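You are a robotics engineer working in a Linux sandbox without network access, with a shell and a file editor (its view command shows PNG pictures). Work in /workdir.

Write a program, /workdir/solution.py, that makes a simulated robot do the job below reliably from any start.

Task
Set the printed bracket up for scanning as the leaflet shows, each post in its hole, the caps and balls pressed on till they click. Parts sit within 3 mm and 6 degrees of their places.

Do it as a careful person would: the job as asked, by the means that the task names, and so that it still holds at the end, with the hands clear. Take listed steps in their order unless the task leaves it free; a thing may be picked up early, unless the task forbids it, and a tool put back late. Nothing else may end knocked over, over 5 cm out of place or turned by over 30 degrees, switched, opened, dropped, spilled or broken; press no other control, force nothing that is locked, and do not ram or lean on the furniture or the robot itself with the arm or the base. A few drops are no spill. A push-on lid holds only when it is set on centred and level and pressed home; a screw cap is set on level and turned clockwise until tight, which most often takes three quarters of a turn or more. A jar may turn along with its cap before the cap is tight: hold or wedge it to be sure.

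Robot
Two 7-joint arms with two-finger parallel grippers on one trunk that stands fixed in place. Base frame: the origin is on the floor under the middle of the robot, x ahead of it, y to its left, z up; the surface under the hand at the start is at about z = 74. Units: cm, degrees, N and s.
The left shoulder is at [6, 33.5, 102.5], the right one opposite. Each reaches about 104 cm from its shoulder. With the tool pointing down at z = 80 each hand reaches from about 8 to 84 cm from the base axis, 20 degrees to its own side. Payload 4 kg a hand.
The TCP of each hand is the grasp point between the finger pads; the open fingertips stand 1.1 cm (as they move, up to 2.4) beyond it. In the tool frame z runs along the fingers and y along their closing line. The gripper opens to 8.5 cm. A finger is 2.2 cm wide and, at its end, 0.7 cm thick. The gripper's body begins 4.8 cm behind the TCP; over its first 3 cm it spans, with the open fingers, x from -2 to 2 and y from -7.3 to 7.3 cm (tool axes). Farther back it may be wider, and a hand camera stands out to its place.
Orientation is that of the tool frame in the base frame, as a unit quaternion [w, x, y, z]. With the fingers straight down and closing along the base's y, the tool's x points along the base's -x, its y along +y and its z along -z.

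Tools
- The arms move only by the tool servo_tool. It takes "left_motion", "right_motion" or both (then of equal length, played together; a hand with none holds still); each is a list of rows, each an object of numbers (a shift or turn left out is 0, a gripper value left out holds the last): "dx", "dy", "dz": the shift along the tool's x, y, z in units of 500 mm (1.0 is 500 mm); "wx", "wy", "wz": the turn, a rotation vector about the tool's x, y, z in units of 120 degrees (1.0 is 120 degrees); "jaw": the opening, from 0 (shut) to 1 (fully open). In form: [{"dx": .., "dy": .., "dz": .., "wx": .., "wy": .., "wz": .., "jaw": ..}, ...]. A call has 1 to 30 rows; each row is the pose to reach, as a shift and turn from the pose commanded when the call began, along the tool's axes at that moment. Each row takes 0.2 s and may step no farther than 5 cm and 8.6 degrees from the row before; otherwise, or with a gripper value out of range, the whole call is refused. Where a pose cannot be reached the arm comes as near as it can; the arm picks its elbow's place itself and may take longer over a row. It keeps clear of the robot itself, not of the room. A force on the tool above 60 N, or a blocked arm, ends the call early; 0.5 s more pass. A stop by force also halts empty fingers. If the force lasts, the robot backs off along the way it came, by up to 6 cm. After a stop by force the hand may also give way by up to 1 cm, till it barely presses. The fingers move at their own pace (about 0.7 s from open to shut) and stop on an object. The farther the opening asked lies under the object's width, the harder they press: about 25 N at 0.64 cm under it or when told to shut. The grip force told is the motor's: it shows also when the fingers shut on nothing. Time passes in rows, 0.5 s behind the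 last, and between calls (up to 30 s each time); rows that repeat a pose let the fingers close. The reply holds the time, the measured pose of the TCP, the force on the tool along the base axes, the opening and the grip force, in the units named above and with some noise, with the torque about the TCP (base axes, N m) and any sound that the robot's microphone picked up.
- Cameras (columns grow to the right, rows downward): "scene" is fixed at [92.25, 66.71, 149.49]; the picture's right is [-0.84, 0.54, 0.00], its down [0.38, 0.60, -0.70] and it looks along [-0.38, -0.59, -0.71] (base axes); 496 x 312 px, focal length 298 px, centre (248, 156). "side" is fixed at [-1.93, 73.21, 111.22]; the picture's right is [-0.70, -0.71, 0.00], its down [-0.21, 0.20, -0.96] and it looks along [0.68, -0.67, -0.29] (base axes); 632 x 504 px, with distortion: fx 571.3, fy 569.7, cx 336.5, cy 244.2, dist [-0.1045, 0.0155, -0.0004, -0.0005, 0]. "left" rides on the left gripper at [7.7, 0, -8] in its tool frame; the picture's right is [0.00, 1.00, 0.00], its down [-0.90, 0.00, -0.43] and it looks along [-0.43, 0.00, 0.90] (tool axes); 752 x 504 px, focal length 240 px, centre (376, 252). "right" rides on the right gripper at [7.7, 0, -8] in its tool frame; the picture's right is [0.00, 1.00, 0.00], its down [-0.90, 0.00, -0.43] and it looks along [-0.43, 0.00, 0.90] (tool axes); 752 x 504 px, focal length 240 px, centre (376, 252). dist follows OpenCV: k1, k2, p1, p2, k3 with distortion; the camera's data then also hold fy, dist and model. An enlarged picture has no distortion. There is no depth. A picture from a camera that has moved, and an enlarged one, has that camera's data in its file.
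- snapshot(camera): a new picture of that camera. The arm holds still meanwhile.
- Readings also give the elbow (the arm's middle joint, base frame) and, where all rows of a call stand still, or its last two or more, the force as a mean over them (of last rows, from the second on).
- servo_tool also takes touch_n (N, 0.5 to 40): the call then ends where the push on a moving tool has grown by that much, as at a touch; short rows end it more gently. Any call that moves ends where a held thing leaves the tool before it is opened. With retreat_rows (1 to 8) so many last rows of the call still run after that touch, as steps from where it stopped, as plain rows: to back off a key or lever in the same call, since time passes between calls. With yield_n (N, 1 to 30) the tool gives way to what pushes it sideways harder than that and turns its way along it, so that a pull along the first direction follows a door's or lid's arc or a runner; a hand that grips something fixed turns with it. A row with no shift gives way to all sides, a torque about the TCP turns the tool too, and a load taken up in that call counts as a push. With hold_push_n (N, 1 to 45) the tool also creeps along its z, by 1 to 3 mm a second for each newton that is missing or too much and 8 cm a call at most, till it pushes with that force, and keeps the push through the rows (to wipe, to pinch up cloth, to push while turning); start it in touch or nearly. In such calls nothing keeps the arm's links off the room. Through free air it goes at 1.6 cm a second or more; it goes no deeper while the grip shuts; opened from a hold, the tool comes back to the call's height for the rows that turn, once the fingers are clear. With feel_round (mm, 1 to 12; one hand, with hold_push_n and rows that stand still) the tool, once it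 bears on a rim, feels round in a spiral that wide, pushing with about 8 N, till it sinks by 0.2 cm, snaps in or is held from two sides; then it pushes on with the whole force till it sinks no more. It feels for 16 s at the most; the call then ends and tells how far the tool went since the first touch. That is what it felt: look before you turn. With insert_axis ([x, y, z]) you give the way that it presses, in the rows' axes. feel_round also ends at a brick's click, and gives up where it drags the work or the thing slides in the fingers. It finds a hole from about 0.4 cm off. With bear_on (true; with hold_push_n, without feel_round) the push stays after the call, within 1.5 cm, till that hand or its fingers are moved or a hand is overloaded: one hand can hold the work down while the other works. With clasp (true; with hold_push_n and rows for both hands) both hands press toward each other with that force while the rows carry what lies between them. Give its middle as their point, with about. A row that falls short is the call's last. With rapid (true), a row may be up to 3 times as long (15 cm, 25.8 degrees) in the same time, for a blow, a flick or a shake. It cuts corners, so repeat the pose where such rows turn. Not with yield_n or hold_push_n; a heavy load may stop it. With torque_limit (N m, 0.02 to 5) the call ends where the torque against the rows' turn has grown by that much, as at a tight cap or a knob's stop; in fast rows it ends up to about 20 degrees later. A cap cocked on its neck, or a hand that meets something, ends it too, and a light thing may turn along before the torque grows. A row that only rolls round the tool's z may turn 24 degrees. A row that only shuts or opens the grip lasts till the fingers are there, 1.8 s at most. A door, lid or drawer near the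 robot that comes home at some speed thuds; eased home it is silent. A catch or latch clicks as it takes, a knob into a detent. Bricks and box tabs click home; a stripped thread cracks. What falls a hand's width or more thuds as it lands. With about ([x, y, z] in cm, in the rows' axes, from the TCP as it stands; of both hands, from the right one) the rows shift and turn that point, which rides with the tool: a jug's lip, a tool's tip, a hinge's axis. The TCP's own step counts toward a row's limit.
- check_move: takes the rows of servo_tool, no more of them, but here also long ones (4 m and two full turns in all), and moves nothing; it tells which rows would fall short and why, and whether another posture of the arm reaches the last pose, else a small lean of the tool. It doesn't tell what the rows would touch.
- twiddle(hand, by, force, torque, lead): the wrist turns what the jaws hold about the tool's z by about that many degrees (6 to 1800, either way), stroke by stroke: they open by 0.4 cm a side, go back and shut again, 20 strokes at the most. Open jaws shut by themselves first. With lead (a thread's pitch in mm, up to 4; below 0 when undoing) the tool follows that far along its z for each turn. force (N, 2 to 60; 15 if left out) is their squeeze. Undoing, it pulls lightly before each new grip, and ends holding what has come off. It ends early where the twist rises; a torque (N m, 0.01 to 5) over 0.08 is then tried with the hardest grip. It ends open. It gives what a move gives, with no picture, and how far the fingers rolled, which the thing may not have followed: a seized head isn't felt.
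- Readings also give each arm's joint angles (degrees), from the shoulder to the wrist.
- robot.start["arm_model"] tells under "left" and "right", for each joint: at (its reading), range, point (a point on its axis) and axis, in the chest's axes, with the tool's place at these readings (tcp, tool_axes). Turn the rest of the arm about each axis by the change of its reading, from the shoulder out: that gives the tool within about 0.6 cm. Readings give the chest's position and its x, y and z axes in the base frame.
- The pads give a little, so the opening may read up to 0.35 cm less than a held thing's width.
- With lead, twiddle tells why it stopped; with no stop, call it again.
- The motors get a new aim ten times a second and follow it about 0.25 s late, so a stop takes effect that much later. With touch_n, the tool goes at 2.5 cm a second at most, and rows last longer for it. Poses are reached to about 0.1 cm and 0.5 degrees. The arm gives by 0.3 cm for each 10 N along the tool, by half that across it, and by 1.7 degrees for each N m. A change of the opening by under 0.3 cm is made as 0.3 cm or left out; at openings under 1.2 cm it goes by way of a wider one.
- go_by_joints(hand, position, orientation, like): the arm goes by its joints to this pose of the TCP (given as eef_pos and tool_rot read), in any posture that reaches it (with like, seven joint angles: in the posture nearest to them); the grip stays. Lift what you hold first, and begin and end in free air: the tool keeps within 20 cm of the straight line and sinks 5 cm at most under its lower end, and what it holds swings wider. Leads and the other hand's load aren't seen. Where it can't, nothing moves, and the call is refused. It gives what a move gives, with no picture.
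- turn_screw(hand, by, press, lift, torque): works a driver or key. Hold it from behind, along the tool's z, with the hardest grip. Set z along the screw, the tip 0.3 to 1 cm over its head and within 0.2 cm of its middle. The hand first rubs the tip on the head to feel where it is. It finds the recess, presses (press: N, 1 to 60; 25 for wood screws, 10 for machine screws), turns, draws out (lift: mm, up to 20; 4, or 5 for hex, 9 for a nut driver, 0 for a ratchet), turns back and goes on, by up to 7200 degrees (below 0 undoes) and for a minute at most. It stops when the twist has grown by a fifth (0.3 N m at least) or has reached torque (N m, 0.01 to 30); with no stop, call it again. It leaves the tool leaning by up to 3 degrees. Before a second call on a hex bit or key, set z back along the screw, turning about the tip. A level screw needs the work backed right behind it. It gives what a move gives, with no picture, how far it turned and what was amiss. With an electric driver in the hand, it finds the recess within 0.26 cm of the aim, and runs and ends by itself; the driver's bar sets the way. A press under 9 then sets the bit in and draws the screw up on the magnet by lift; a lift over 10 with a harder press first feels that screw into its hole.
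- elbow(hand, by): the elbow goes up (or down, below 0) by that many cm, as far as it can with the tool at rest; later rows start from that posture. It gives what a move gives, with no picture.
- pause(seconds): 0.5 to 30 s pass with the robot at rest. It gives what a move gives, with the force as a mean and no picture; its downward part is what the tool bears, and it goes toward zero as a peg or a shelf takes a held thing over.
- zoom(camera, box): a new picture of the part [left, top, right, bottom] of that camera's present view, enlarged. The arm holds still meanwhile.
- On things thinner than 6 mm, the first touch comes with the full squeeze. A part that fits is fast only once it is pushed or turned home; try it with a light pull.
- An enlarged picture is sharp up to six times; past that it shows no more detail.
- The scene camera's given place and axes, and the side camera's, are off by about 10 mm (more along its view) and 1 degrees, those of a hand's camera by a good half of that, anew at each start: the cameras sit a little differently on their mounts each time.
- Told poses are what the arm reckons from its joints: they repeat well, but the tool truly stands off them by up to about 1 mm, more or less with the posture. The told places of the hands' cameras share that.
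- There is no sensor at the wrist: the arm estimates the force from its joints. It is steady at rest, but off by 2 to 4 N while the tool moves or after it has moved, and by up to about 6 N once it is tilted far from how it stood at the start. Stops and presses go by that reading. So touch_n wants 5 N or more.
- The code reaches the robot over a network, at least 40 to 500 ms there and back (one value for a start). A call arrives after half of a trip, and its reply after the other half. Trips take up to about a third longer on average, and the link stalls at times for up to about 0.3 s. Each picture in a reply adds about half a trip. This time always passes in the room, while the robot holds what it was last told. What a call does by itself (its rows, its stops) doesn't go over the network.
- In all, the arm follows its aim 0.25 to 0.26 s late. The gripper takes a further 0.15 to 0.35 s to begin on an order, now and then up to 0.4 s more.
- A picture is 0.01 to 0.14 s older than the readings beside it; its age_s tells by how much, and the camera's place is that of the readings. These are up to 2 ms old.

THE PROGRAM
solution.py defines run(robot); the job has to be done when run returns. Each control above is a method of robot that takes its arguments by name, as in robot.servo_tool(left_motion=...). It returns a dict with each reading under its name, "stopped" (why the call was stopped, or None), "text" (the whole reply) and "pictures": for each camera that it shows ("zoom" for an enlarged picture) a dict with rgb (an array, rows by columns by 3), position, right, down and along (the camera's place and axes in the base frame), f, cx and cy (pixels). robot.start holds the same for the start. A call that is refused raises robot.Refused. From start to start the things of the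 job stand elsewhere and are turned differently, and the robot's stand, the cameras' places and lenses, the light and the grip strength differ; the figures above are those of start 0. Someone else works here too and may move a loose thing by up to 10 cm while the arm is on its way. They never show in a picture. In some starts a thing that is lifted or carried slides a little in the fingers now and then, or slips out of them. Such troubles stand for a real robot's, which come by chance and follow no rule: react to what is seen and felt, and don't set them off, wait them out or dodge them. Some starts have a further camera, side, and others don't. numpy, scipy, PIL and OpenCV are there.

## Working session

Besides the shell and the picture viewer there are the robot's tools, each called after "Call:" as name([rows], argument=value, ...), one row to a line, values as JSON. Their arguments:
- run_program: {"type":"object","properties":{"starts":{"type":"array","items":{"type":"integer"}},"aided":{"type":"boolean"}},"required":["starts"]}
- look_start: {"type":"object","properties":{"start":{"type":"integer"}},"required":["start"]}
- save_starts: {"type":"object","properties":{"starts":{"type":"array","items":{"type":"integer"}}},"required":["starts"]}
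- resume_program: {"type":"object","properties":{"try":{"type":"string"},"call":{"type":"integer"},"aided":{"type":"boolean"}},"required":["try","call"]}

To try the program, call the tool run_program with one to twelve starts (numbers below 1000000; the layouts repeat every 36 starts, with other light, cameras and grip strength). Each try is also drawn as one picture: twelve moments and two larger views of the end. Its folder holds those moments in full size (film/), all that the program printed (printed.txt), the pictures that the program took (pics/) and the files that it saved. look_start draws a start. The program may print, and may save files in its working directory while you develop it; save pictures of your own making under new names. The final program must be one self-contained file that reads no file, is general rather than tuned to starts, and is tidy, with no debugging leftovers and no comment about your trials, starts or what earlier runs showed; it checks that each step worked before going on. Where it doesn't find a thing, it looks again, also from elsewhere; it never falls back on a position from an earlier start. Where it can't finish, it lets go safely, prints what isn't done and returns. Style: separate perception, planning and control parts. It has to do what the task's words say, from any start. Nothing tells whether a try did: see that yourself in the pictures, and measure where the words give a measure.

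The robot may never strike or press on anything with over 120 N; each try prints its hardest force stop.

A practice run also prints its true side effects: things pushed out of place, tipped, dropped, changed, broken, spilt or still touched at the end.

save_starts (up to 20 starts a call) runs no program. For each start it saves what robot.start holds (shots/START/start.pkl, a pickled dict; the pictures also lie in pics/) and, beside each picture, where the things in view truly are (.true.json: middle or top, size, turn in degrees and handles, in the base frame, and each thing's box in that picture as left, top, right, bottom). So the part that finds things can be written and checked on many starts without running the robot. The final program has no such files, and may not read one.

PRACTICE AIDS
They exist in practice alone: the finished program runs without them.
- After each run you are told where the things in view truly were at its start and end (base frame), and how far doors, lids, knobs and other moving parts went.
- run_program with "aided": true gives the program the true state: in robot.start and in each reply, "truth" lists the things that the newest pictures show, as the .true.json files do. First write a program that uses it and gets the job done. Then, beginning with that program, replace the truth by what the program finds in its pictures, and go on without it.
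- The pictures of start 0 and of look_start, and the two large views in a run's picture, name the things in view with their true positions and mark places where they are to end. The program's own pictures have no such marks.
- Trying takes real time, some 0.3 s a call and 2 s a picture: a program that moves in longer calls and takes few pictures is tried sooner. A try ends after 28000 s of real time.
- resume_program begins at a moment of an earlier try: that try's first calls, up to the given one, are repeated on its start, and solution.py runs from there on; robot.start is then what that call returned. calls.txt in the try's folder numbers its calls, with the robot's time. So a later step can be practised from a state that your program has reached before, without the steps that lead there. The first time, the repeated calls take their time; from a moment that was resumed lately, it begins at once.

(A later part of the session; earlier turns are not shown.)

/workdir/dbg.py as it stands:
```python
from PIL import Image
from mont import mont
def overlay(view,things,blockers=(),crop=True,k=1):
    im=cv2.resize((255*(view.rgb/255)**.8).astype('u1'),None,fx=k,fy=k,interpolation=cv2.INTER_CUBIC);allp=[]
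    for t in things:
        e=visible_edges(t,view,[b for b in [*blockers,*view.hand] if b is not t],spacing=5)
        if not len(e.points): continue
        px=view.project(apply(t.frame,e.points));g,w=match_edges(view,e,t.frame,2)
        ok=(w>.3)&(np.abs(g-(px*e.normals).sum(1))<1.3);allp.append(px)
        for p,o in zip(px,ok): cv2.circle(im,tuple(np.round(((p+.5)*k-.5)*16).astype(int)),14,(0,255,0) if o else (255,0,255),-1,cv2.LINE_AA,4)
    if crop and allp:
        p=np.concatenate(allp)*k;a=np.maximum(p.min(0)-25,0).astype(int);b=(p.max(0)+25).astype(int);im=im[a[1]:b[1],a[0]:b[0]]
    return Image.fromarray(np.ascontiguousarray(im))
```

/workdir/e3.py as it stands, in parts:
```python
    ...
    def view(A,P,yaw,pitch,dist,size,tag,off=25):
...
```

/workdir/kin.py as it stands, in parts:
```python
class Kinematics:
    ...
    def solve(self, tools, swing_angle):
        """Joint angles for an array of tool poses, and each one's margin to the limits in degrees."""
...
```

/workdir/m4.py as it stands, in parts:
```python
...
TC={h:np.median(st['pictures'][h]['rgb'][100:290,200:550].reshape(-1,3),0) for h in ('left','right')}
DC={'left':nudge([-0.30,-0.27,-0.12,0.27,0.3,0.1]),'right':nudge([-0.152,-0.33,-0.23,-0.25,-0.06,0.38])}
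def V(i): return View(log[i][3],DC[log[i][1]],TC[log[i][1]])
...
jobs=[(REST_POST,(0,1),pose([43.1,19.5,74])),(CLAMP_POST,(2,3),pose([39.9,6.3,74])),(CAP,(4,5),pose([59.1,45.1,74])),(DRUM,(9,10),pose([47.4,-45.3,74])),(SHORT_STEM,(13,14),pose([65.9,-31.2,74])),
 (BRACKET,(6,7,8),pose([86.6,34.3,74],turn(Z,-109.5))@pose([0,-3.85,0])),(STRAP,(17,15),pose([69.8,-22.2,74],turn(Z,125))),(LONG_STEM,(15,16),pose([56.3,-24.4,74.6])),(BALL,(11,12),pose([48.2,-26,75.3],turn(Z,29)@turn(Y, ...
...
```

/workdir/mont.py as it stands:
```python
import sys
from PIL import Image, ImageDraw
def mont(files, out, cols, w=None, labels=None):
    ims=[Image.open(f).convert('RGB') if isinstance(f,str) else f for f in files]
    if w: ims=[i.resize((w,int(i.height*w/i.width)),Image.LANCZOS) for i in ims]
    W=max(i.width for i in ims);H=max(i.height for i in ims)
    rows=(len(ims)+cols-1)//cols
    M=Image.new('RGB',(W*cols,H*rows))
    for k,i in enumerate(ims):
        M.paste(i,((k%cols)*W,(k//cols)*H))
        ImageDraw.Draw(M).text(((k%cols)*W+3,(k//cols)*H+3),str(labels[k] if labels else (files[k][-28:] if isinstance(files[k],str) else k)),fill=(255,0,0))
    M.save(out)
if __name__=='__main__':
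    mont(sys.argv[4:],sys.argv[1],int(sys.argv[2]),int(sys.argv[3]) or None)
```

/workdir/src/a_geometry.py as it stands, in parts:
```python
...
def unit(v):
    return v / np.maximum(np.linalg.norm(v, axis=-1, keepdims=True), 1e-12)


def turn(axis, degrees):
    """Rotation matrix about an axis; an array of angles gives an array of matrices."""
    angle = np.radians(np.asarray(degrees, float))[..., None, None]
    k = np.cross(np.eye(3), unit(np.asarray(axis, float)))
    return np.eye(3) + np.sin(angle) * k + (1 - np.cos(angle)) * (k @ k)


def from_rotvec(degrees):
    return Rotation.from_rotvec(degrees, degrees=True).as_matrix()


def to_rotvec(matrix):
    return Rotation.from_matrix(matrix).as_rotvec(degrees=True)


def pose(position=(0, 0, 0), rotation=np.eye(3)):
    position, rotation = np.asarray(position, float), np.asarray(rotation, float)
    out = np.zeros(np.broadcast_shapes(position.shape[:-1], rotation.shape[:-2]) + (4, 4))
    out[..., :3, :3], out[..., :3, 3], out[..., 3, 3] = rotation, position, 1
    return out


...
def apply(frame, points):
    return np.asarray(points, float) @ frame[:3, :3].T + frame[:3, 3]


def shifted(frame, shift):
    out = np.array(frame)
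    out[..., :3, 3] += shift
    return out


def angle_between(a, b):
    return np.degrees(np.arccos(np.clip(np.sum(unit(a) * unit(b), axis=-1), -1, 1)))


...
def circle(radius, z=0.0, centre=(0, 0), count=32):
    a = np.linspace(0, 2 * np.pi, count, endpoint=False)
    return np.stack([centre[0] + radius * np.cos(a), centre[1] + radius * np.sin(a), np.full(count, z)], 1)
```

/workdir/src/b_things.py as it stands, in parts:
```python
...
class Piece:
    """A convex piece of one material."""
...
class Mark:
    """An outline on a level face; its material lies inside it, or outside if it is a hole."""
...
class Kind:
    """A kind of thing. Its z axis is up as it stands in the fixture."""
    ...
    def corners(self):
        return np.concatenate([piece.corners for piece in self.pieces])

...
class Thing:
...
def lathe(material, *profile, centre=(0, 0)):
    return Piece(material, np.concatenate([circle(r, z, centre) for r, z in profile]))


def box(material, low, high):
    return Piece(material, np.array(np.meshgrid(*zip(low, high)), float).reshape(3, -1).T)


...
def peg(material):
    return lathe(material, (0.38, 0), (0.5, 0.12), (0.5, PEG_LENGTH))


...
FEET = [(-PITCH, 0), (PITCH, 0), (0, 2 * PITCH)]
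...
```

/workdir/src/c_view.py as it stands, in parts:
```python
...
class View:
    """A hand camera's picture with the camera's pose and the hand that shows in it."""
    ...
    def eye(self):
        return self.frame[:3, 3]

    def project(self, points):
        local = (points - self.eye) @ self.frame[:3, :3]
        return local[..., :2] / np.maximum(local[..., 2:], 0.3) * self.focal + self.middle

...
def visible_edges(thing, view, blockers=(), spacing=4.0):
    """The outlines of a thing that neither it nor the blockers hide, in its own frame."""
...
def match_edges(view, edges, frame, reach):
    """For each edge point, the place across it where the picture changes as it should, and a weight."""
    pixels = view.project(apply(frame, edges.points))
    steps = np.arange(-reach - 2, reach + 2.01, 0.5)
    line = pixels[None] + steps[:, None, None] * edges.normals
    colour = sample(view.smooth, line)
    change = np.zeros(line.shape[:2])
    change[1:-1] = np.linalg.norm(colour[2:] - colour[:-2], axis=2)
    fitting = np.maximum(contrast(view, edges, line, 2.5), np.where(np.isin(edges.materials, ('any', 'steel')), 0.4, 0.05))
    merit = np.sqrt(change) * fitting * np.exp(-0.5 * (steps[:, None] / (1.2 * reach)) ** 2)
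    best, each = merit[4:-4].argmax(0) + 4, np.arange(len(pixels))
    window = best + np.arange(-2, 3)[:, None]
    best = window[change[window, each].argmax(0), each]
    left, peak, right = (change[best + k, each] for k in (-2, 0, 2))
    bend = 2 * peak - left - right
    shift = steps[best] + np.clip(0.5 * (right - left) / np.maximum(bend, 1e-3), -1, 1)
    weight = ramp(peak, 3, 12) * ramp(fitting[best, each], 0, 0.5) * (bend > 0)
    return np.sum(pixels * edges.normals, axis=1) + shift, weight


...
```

View /workdir/v/a.png

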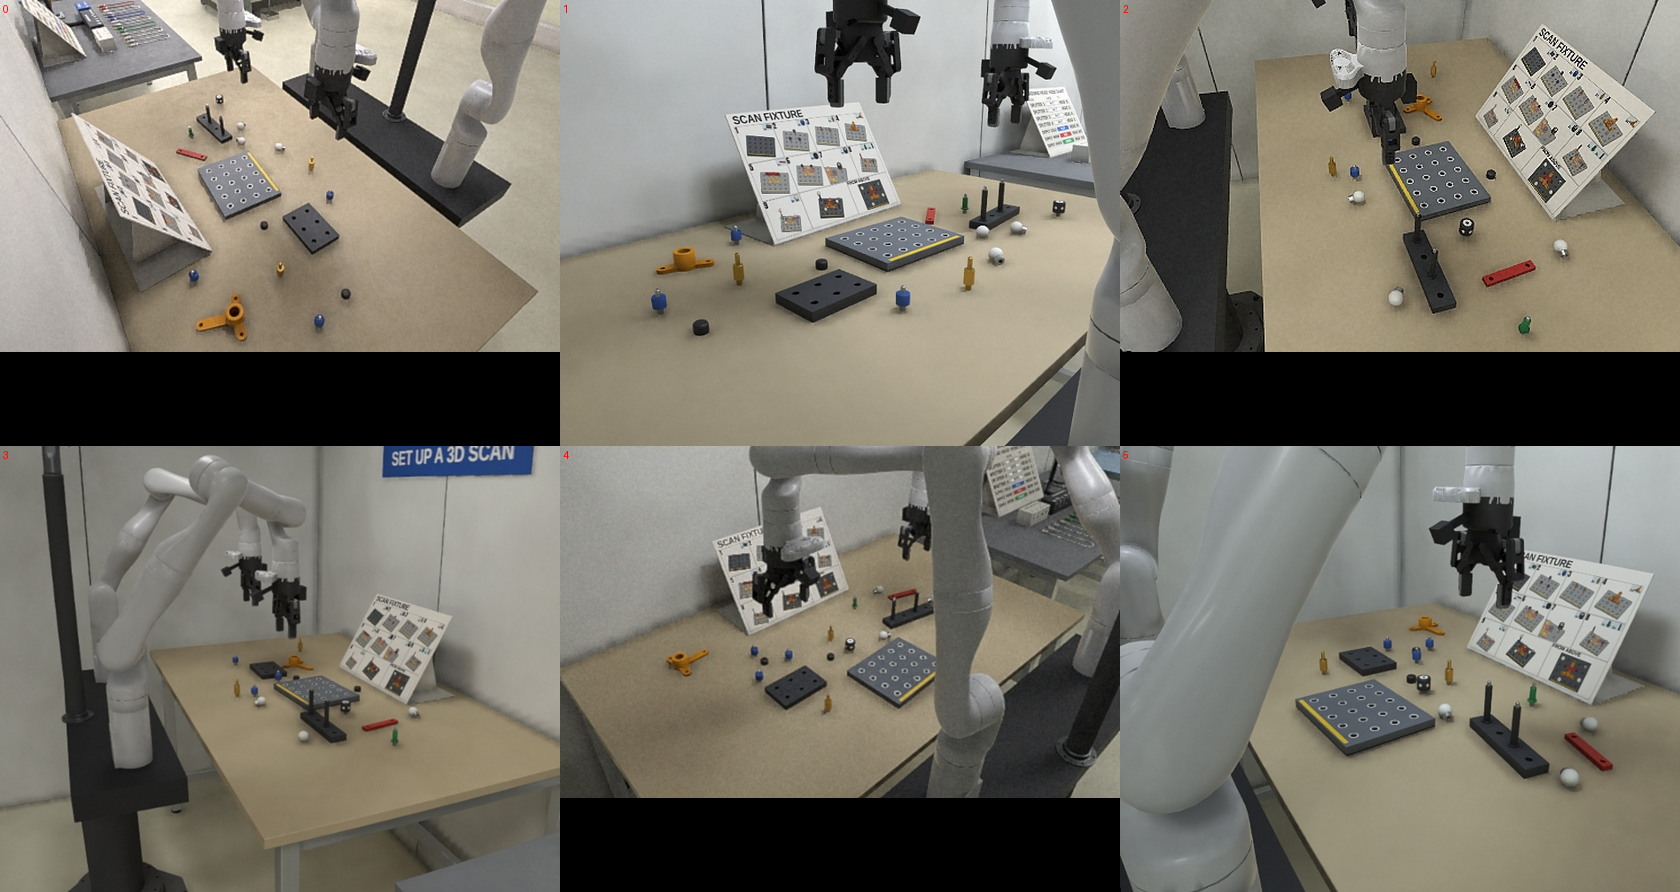

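```bash
cd /workdir; python - <<'E'
import pickle
from mont import mont
from PIL import Image
log=pickle.load(open('runs/005_start0/log.pkl','rb'))
ims=[];lab=[]
for i,(tag,h,r,z) in enumerate(log):
    ims.append(Image.fromarray(r['pictures'][h]['rgb']));lab.append(f"{i} {h} {tag} {r.get(h+'_eef_pos')}")
mont(ims[:15],'v/a.png',4,420,lab)
E
```

```text
(no output)
```

View /workdir/v/a.png

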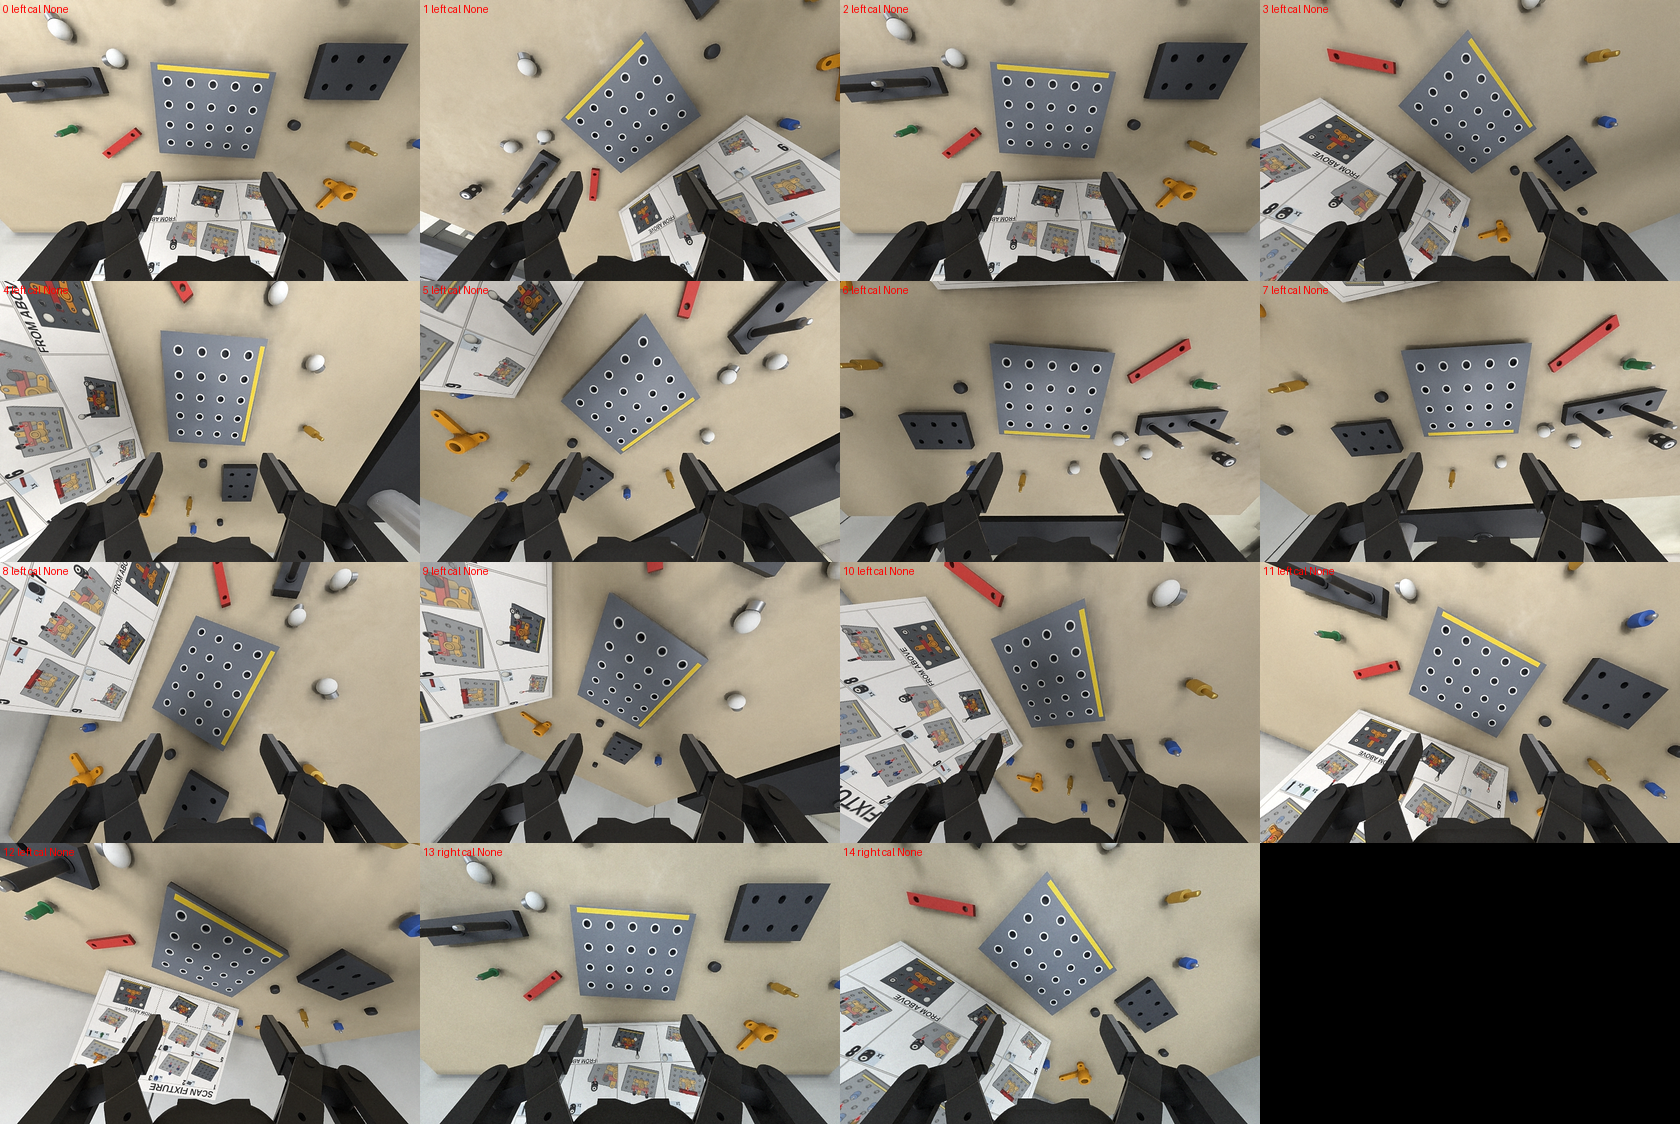

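```bash
cd /workdir; cat > dims.py <<'E'
def seg_dist(P,poly):
    a=poly;b=np.roll(poly,-1,0);d=b-a
    t=np.clip(((P[:,None]-a)*d).sum(2)/np.maximum((d*d).sum(1),1e-9),0,1)
    r=P[:,None]-(a+t[...,None]*d);D=np.linalg.norm(r,axis=2);i=D.argmin(1);k=np.arange(len(P))
    sense=np.sign(np.sum(a[:,0]*d[:,1]-a[:,1]*d[:,0]))
    return D[k,i]*np.sign(sense*(r[k,i,0]*d[i,1]-r[k,i,1]*d[i,0]))
def polys(kind,frame,view):
    out=[]
    for p in kind.pieces:
        px=view.project(apply(frame,p.corners));out.append(px[cv2.convexHull(px.astype('f4'),returnPoints=False)[:,0]])
    return out+[view.project(apply(frame,m.outline)) for m in kind.marks]
def fit_dims(build,p0,groups,spread,reaches=(10,6,4,3,2,2),psig=.3,vsig=.03):
    """groups: list of (frame,[views]); every view may be off by vsig"""
    names=list(p0);p=np.array([p0[n] for n in names],float);G=len(groups);nv=sum(len(g[1]) for g in groups)
    x=np.zeros(len(p)+6*G+3*nv);spread=np.array(spread,float)
    def unpack(x):
        kind=build(**dict(zip(names,p+x[:len(p)]*psig)));fr=[];k=len(p)+6*G
        for g,(T,vs) in enumerate(groups):
            e=x[len(p)+6*g:][:6]*spread;F=shifted(pose(T[:3,3],from_rotvec(e[3:])@T[:3,:3]),e[:3])
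            for v in vs: fr.append((v,shifted(F,x[k:k+3]*vsig),g,F));k+=3
        return kind,fr
    for reach in reaches:
        kind,fr=unpack(x);obs=[]
        for v,F,_,_ in fr:
            e=visible_edges(Thing(kind,F),v,v.hand)
            if not len(e.points): obs.append(None);continue
            px=v.project(apply(F,e.points));g,w=match_edges(v,e,F,reach)
            own=np.argmin([np.abs(seg_dist(px,q)) for q in polys(kind,F,v)],0)
            obs.append((px+e.normals*(g-(px*e.normals).sum(1))[:,None],w,own))
        def res(x):
            kind,fr=unpack(x);r=[]
            for (v,F,_,_),o in zip(fr,obs):
                if o is None: continue
                for j,q in enumerate(polys(kind,F,v)):
                    m=o[2]==j
                    if m.any(): r.append(seg_dist(o[0][m],q)*np.sqrt(o[1][m]))
            r=np.concatenate(r);c=.4*reach
            return np.r_[np.sign(r)*c*np.sqrt(np.log1p((r/c)**2)),x]
        x=least_squares(res,x,max_nfev=6,diff_step=None,method='trf',x_scale=1.).x
    kind,fr=unpack(x)
    print({n:round(float(v),3) for n,v in zip(names,p+x[:len(p)]*psig)})
    for g in range(G):
        F=[f for f in fr if f[2]==g][0][3];print('   ',F[:3,3],to_rotvec(F[:3,:3]))
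    return kind,fr
def sheet(kind,fr,out='v/a.png',size=330,cols=5,k=1):
    ims=[overlay(v,[Thing(kind,F)],k=k) for v,F,_,_ in fr]
    return [i.resize((int(i.width*size/max(i.size)),int(i.height*size/max(i.size))),Image.LANCZOS) for i in ims]
E
cat > m5.py <<'E'
exec(open('m4.py').read().split("if __name__")[0]);exec(open('dims.py').read())
log5=pickle.load(open('runs/005_start0/log.pkl','rb'))
def W(i): h=log5[i][1];return View(log5[i][2]['pictures'][h],DC[h],TC[h])
def tri(obs):
    A=np.zeros((3,3));b=np.zeros(3)
    for i,u,v in obs:
        w=W(i);d=unit(w.frame[:3,:3]@np.r_[(np.array([u,v])*752/420-w.middle)/w.focal,1]);M=np.eye(3)-np.outer(d,d);A+=M;b+=M@w.eye
    return np.linalg.solve(A,b)
print(tri([(0,122,181),(3,62,98),(12,108,128),(11,104,148)]),tri([(0,293,182),(1,326,115),(8,123,159),(12,239,162)]))
def leaf(w,h,a): 
    R=turn(Y,a);return Kind('leaflet','white',[Piece('white',box('white',(0,-w/2,0),(0.2,w/2,h)).corners@R.T)])
k,fr=fit_dims(leaf,dict(w=36,h=27,a=30),[(pose([81,-1,74.3]),[W(i) for i in (1,3,5,8,9,10,11,12)])],[2,2,.5,0,0,4],reaches=(30,20,12,7,4,3),psig=4)
ims=sheet(k,fr)
def rack(a,b,h,px,py,r,nx,ny):
    return Kind('rack','dark',[box('dark',(-a/2,-b/2,0),(a/2,b/2,h))],[Mark('any',circle(r,h,((i-(nx-1)/2)*px,(j-(ny-1)/2)*py)),hole=True) for i in range(nx) for j in range(ny)])
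k,fr=fit_dims(lambda **k:rack(nx=3,ny=2,**k),dict(a=13.4,b=9,h=1.8,px=4.4,py=4.4,r=.55),[(pose([56.3,25.5,74],turn(Z,90)),[W(i) for i in (0,3,4,6,7,11,12)])],[1,1,0,0,0,4],reaches=(14,10,6,4,3,2))
ims+=sheet(k,fr)[:4]
k,fr=fit_dims(lambda **k:rack(nx=4,ny=1,py=0,**k),dict(a=18.2,b=4.4,h=1.8,px=4.6,r=.55),[(pose([57,-31.2,74],turn(Z,-84)),[W(i) for i in (0,6,7)]+[V(15)])],[1,1,0,0,0,4],reaches=(14,10,6,4,3,2))
ims+=sheet(k,fr)[:3]
mont(ims,'v/a.png',5)
E
time python m5.py
```

```text
[ 81.102 -24.533  74.676] [79.475 17.092 75.075]
{'w': 34.493, 'h': 27.576, 'a': 29.835}
    [80.973 -0.465 74.361] [0.    0.    1.715]
{'a': 13.892, 'b': 9.247, 'h': 1.693, 'px': 3.762, 'py': 3.274, 'r': 3.453}
    [54.615 25.201 74.   ] [ 0.     0.    89.709]
{'a': 18.126, 'b': 5.086, 'h': 1.945, 'px': 4.721, 'r': 0.67}
    [ 57.054 -31.041  74.   ] [  0.      0.    -84.785]
real	0m11.257s
user	0m15.015s
sys	0m0.507s
```

View /workdir/v/a.png

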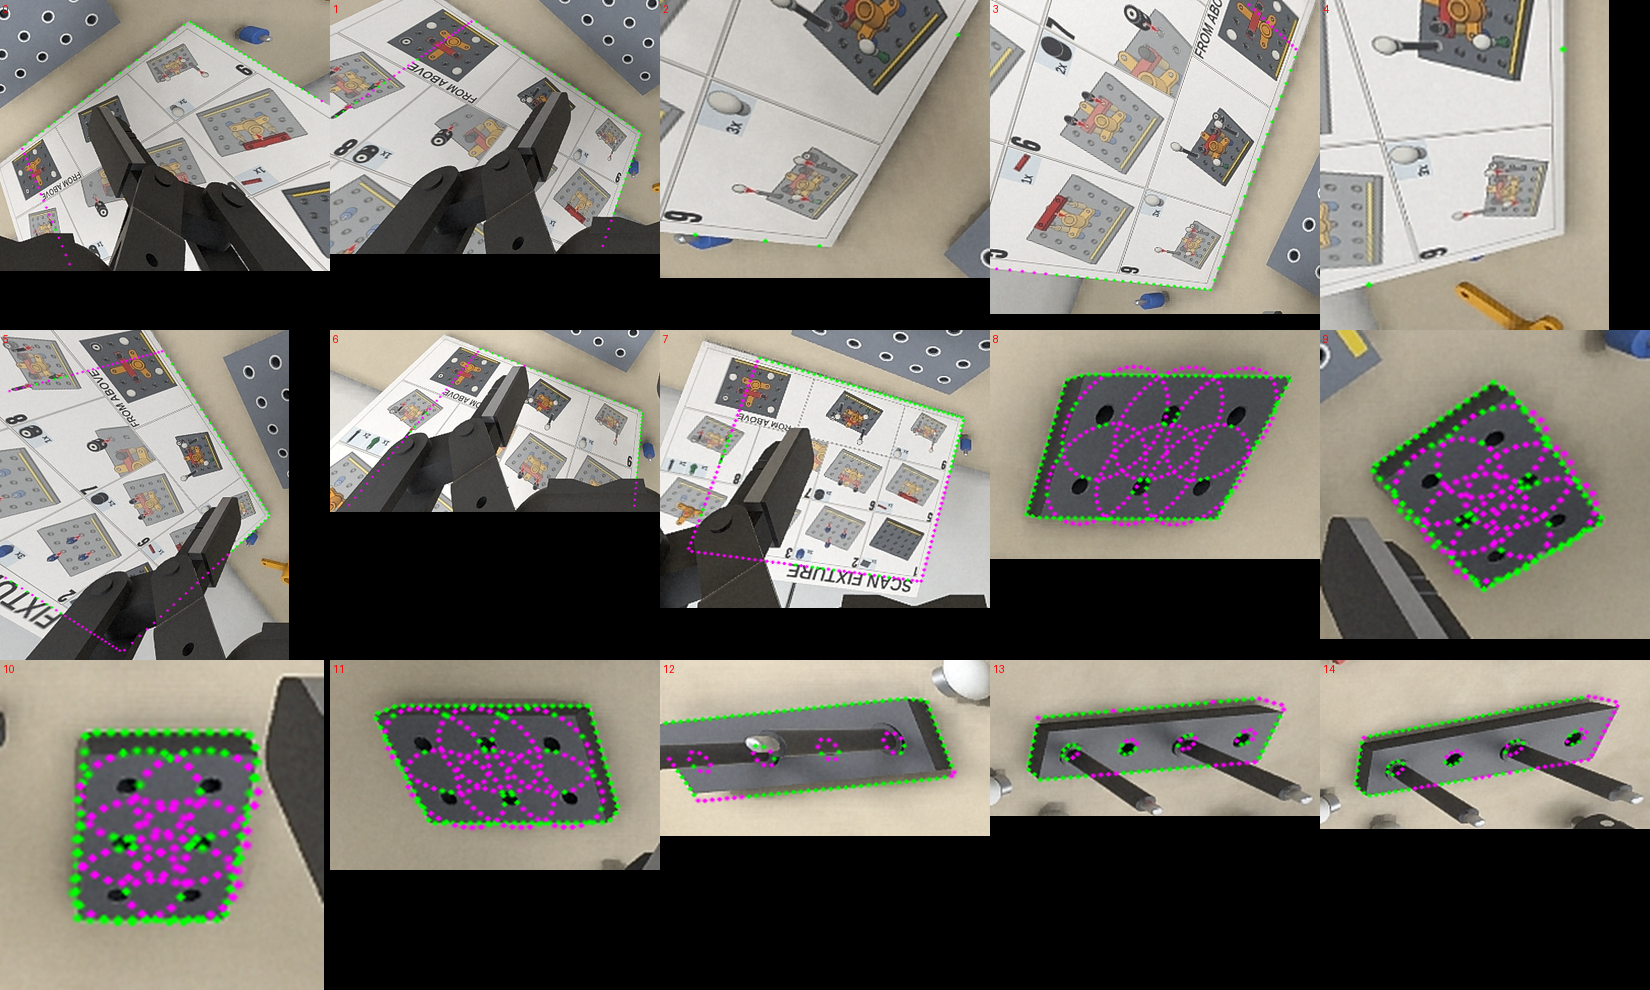

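```bash
cd /workdir; cat > m5.py <<'E'
exec(open('m4.py').read().split("if __name__")[0]);exec(open('dims.py').read())
log5=pickle.load(open('runs/005_start0/log.pkl','rb'))
def W(i): h=log5[i][1];return View(log5[i][2]['pictures'][h],DC[h],TC[h])
def leaf(w,h,a): 
    R=turn(Y,a);return Kind('leaflet','white',[Piece('white',box('white',(0,-w/2,0),(0.2,w/2,h)).corners@R.T)])
k,fr=fit_dims(leaf,dict(w=42,h=31,a=30),[(pose([81,-4.2,74.3],turn(Z,1.7)),[W(i) for i in (1,3,10,11,12)])],[2,2,.5,0,0,4],reaches=(12,7,4,3),psig=2)
ims=sheet(k,fr)[-2:]
def bracket(rb,yb,h,ch,rf,t,rh,ya):
    B=(0,yb)
    return Kind('b','amber',[Piece('amber', np.concatenate([circle(rf, z, end) for z in (0, t) for end in ((0,ya), foot)])) for foot in FEET]+[lathe('amber',(rb,0),(rb,h-ch),(rb-ch,h),centre=B)],[Mark('any', circle(rh, t, foot), hole=True) for foot in FEET])
k,fr=fit_dims(bracket,dict(rb=2,yb=.7,h=3.4,ch=.15,rf=1.15,t=.8,rh=.5,ya=.7),[(jobs[5][2],[V(i) for i in (6,7,8)])],[.3,.3,0,0,0,2],reaches=(14,10,6,4,3,2),psig=.1);ims+=sheet(k,fr)
def pg(m,c): return lathe(m,(.5-c,0),(.5,c),(.5,1.2))
def rest(r,h,ch,rp,hp,rt,ht,c): return Kind('r','blue',[pg('steel',c),lathe('blue',(r,1.2),(r,h-ch),(r-ch,h)),lathe('steel',(rp,h),(rp,hp),(rt,ht))])
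k,fr=fit_dims(rest,dict(r=1.1,h=3,ch=.08,rp=.4,hp=4,rt=.2,ht=4.2,c=.12),[(jobs[0][2],[V(i) for i in (0,1)])],[.3,.3,0,0,0,0],reaches=(14,10,6,4,3,2),psig=.05);ims+=sheet(k,fr)
def clamp(r,h,ch,rp,hp,rt,ht,c): return Kind('r','amber',[pg('amber',c),lathe('amber',(r,1.2),(r,h-ch),(r-ch,h)),lathe('amber',(rp,h),(rp,hp),(rt,ht))])
k,fr=fit_dims(clamp,dict(r=.9,h=3.8,ch=.04,rp=.4,hp=5.7,rt=.25,ht=5.9,c=.12),[(jobs[1][2],[V(i) for i in (2,3)])],[.3,.3,0,0,0,0],reaches=(14,10,6,4,3,2),psig=.05);ims+=sheet(k,fr)
def cap(r,h1,rt,h): return Kind('r','dark',[lathe('dark',(r,0),(r,h1),(rt,h))])
k,fr=fit_dims(cap,dict(r=1.1,h1=1.35,rt=.9,h=1.6),[(jobs[2][2],[V(i) for i in (4,5)])],[.3,.3,0,0,0,0],reaches=(14,10,6,4,3,2),psig=.05);ims+=sheet(k,fr)
def st(m,rf,hf,r,top,rp,hp,rt,L): return Kind('r',m,[peg('steel'),lathe(m,(rf,1.2),(rf,hf)),lathe(m,(r,hf),(r,top)),lathe('steel',(rp,top),(rp,hp),(rt,L))])
k,fr=fit_dims(lambda **k:st('green',**k),dict(rf=1,hf=1.5,r=.65,top=4.2,rp=.35,hp=4.95,rt=.23,L=5.1),[(jobs[4][2],[V(i) for i in (13,14)])],[.3,.3,0,0,0,0],reaches=(14,10,6,4,3,2),psig=.05);ims+=sheet(k,fr)
def ball(R,c,rs,hs): return Kind('b','white',[lathe('steel',(rs,0),(rs,hs)),lathe('white',*[(R*np.sin(a),c-R*np.cos(a)) for a in np.linspace(.7,3.1,16)])])
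k,fr=fit_dims(ball,dict(R=1.404,c=2.2,rs=.9,hs=1.1),[(jobs[8][2],[V(i) for i in (11,12)])],[.3,.3,.2,4,4,4],reaches=(14,10,6,4,3,2),psig=.05);ims+=sheet(k,fr)
mont(ims,'v/a.png',5)
E
time python m5.py
```

```text
{'w': 41.991, 'h': 30.47, 'a': 29.826}
    [81.019 -4.269 74.422] [0.    0.    1.711]
{'rb': 2.007, 'yb': 0.707, 'h': 3.397, 'ch': 0.114, 'rf': 1.15, 't': 0.801, 'rh': 0.458, 'ya': 0.707}
    [82.673 35.791 74.   ] [  -0.     -0.   -109.57]
{'r': 1.1, 'h': 3.01, 'ch': 0.091, 'rp': 0.401, 'hp': 4.007, 'rt': 0.219, 'ht': 4.19, 'c': 0.103}
    [43.056 19.558 74.   ] [0. 0. 0.]
{'r': 0.892, 'h': 3.805, 'ch': 0.038, 'rp': 0.399, 'hp': 5.731, 'rt': 0.292, 'ht': 5.844, 'c': 0.105}
    [39.82   6.292 74.   ] [0. 0. 0.]
{'r': 1.118, 'h1': 1.339, 'rt': 0.905, 'h': 1.567}
    [59.034 45.096 74.   ] [0. 0. 0.]
{'rf': 1.001, 'hf': 1.473, 'r': 0.649, 'top': 4.192, 'rp': 0.351, 'hp': 4.987, 'rt': 0.251, 'L': 5.093}
    [ 65.839 -31.127  74.   ] [0. 0. 0.]
{'R': 1.407, 'c': 2.171, 'rs': 0.905, 'hs': 1.105}
    [ 46.686 -26.81   74.848] [-18.448  74.494  24.543]
real	0m10.132s
user	0m13.257s
sys	0m0.277s
```

View /workdir/v/a.png

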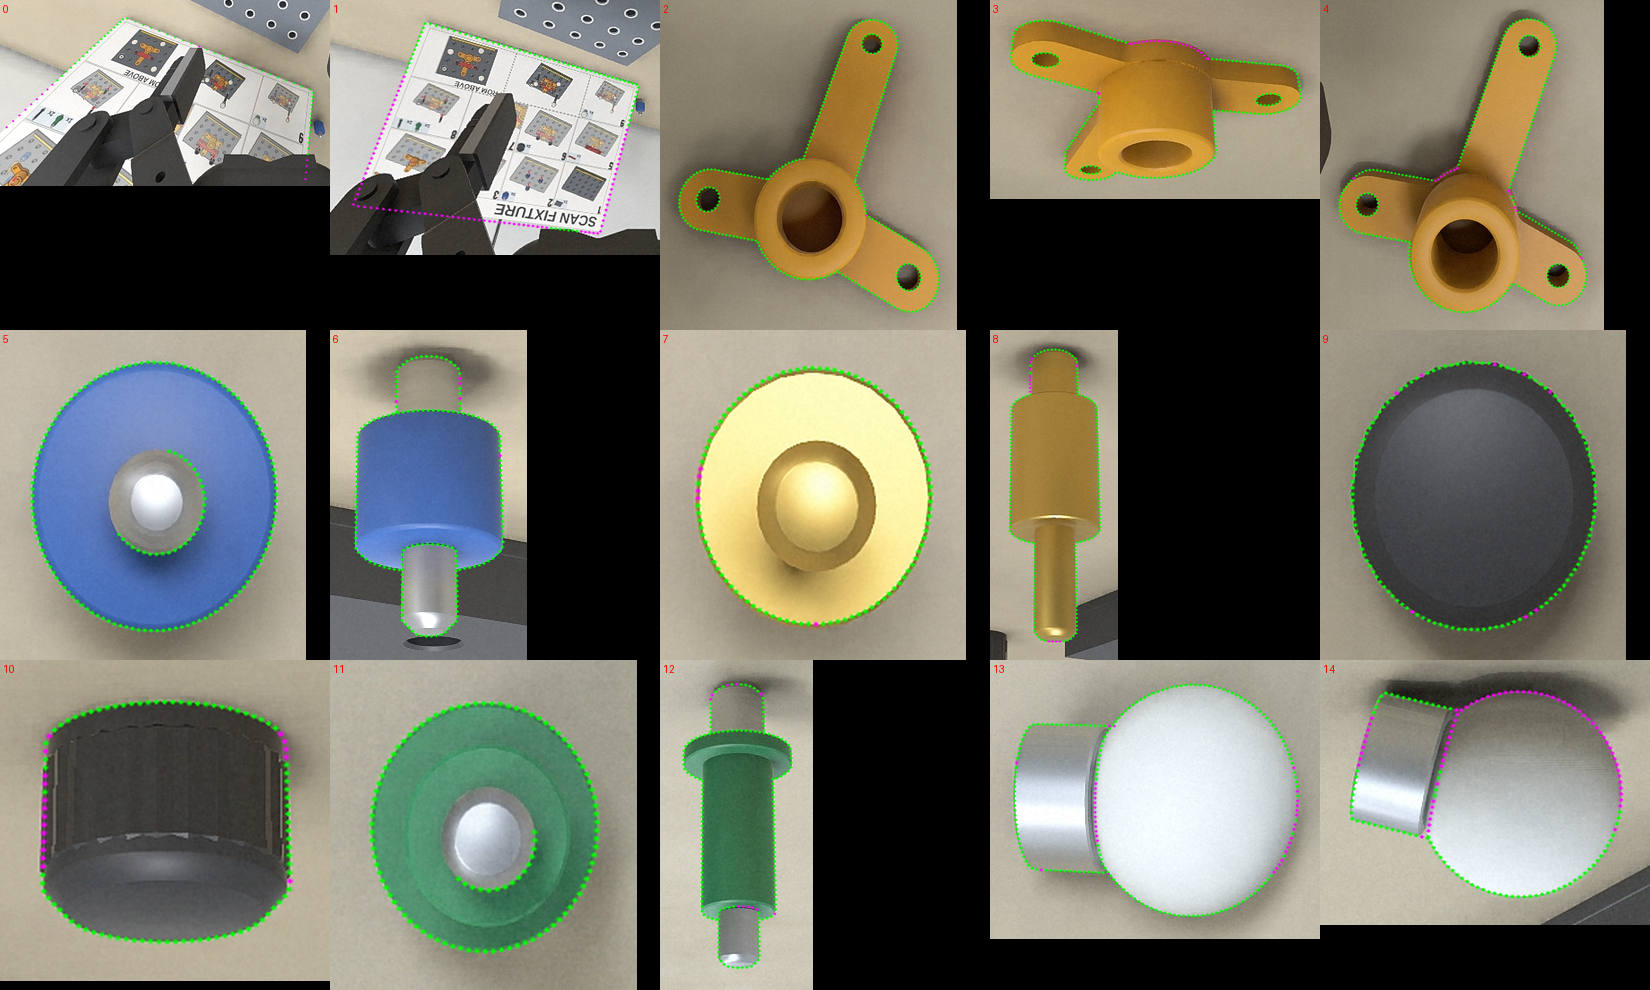

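```bash
cd /workdir; sed -i "s/np.where(np.isin(edges.materials, ('any', 'steel')), 0.4, 0.05))/np.where(np.isin(edges.materials, ('any', 'steel', 'white')), 0.3, 0.05))/" src/c_view.py; cat > m5.py <<'E'
exec(open('m4.py').read().split("if __name__")[0]);exec(open('dims.py').read())
def bracket(rb,rhub,h,ch,rf,t,rh,ri):
    B=(0,.7)
    return Kind('b','amber',[Piece('amber', np.concatenate([circle(rf, z, end) for z in (0, t) for end in (B, foot)])) for foot in FEET]+[lathe('amber',(rhub,0),(rhub,t),centre=B),lathe('amber',(rb,t),(rb,h-ch),(rb-ch,h),centre=B)],[Mark('any', circle(rh, t, foot), hole=True) for foot in FEET])
k,fr=fit_dims(bracket,dict(rb=2,rhub=2.1,h=3.4,ch=.15,rf=1.15,t=.8,rh=.5,ri=1.1),[(jobs[5][2],[V(i) for i in (6,7,8)])],[.3,.3,0,0,0,2],reaches=(14,10,6,4,3,2),psig=.1);ims=sheet(k,fr,size=500)
def ball(R,c,rs,hs,ch,c0): return Kind('b','white',[lathe('steel',(rs-c0,0),(rs,c0),(rs,hs-ch),(rs-ch,hs)),lathe('white',*[(R*np.sin(a),c-R*np.cos(a)) for a in np.linspace(.55,3.1,16)])])
k,fr=fit_dims(ball,dict(R=1.404,c=2.2,rs=.9,hs=1.0,ch=.08,c0=.03),[(jobs[8][2],[V(i) for i in (11,12)])],[.3,.3,.2,4,4,4],reaches=(14,10,6,4,3,2),psig=.05);ims+=sheet(k,fr,size=500)
print(apply(fr[0][3],[0,0,2.2]),angle_between(fr[0][3][:3,2],Z))
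def drum(r,h,ch,r1,r0): return Kind('d','dark',[peg('steel'),lathe('dark',(r,1.2),(r,h-ch),(r-ch,h))],[Mark('white',circle(r1,h)),Mark('white',circle(r0,h),hole=True)])
k,fr=fit_dims(drum,dict(r=1.5,h=3.8,ch=.1,r1=.9,r0=.35),[(jobs[3][2],[V(i) for i in (9,10)])],[.3,.3,0,0,0,0],reaches=(14,10,6,4,3,2),psig=.05);ims+=sheet(k,fr,size=500)[1:]
def strap(a,b,h,r,p): return Kind('s','red',[box('red',(-a,-b,0),(a,b,h))],[Mark('any',circle(r,h,(x,0)),hole=True) for x in (-p,p)])
k,fr=fit_dims(strap,dict(a=5.6,b=1,h=1,r=.54,p=4.2),[(jobs[6][2],[V(i) for i in (17,15)])],[.3,.3,0,0,0,2],reaches=(14,10,6,4,3,2),psig=.05)
mont(ims,'v/a.png',3)
E
time python m5.py
```

```text
{'rb': 2.0, 'rhub': 2.117, 'h': 3.394, 'ch': 0.111, 'rf': 1.151, 't': 0.792, 'rh': 0.458, 'ri': 1.1}
    [82.675 35.791 74.   ] [  -0.      -0.    -109.575]
{'R': 1.406, 'c': 2.186, 'rs': 0.905, 'hs': 0.996, 'ch': 0.057, 'c0': 0.012}
    [ 46.675 -26.81   74.851] [-18.603  74.809  24.238]
[ 48.558 -25.797  75.369] 76.38884231919472
{'r': 1.503, 'h': 3.811, 'ch': 0.128, 'r1': 0.9, 'r0': 0.347}
    [ 47.351 -45.309  74.   ] [0. 0. 0.]
{'a': 5.564, 'b': 0.989, 'h': 0.97, 'r': 0.48, 'p': 4.183}
    [ 69.732 -22.189  74.   ] [  0.      0.    124.522]
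real	0m8.110s
user	0m12.113s
sys	0m0.162s
```

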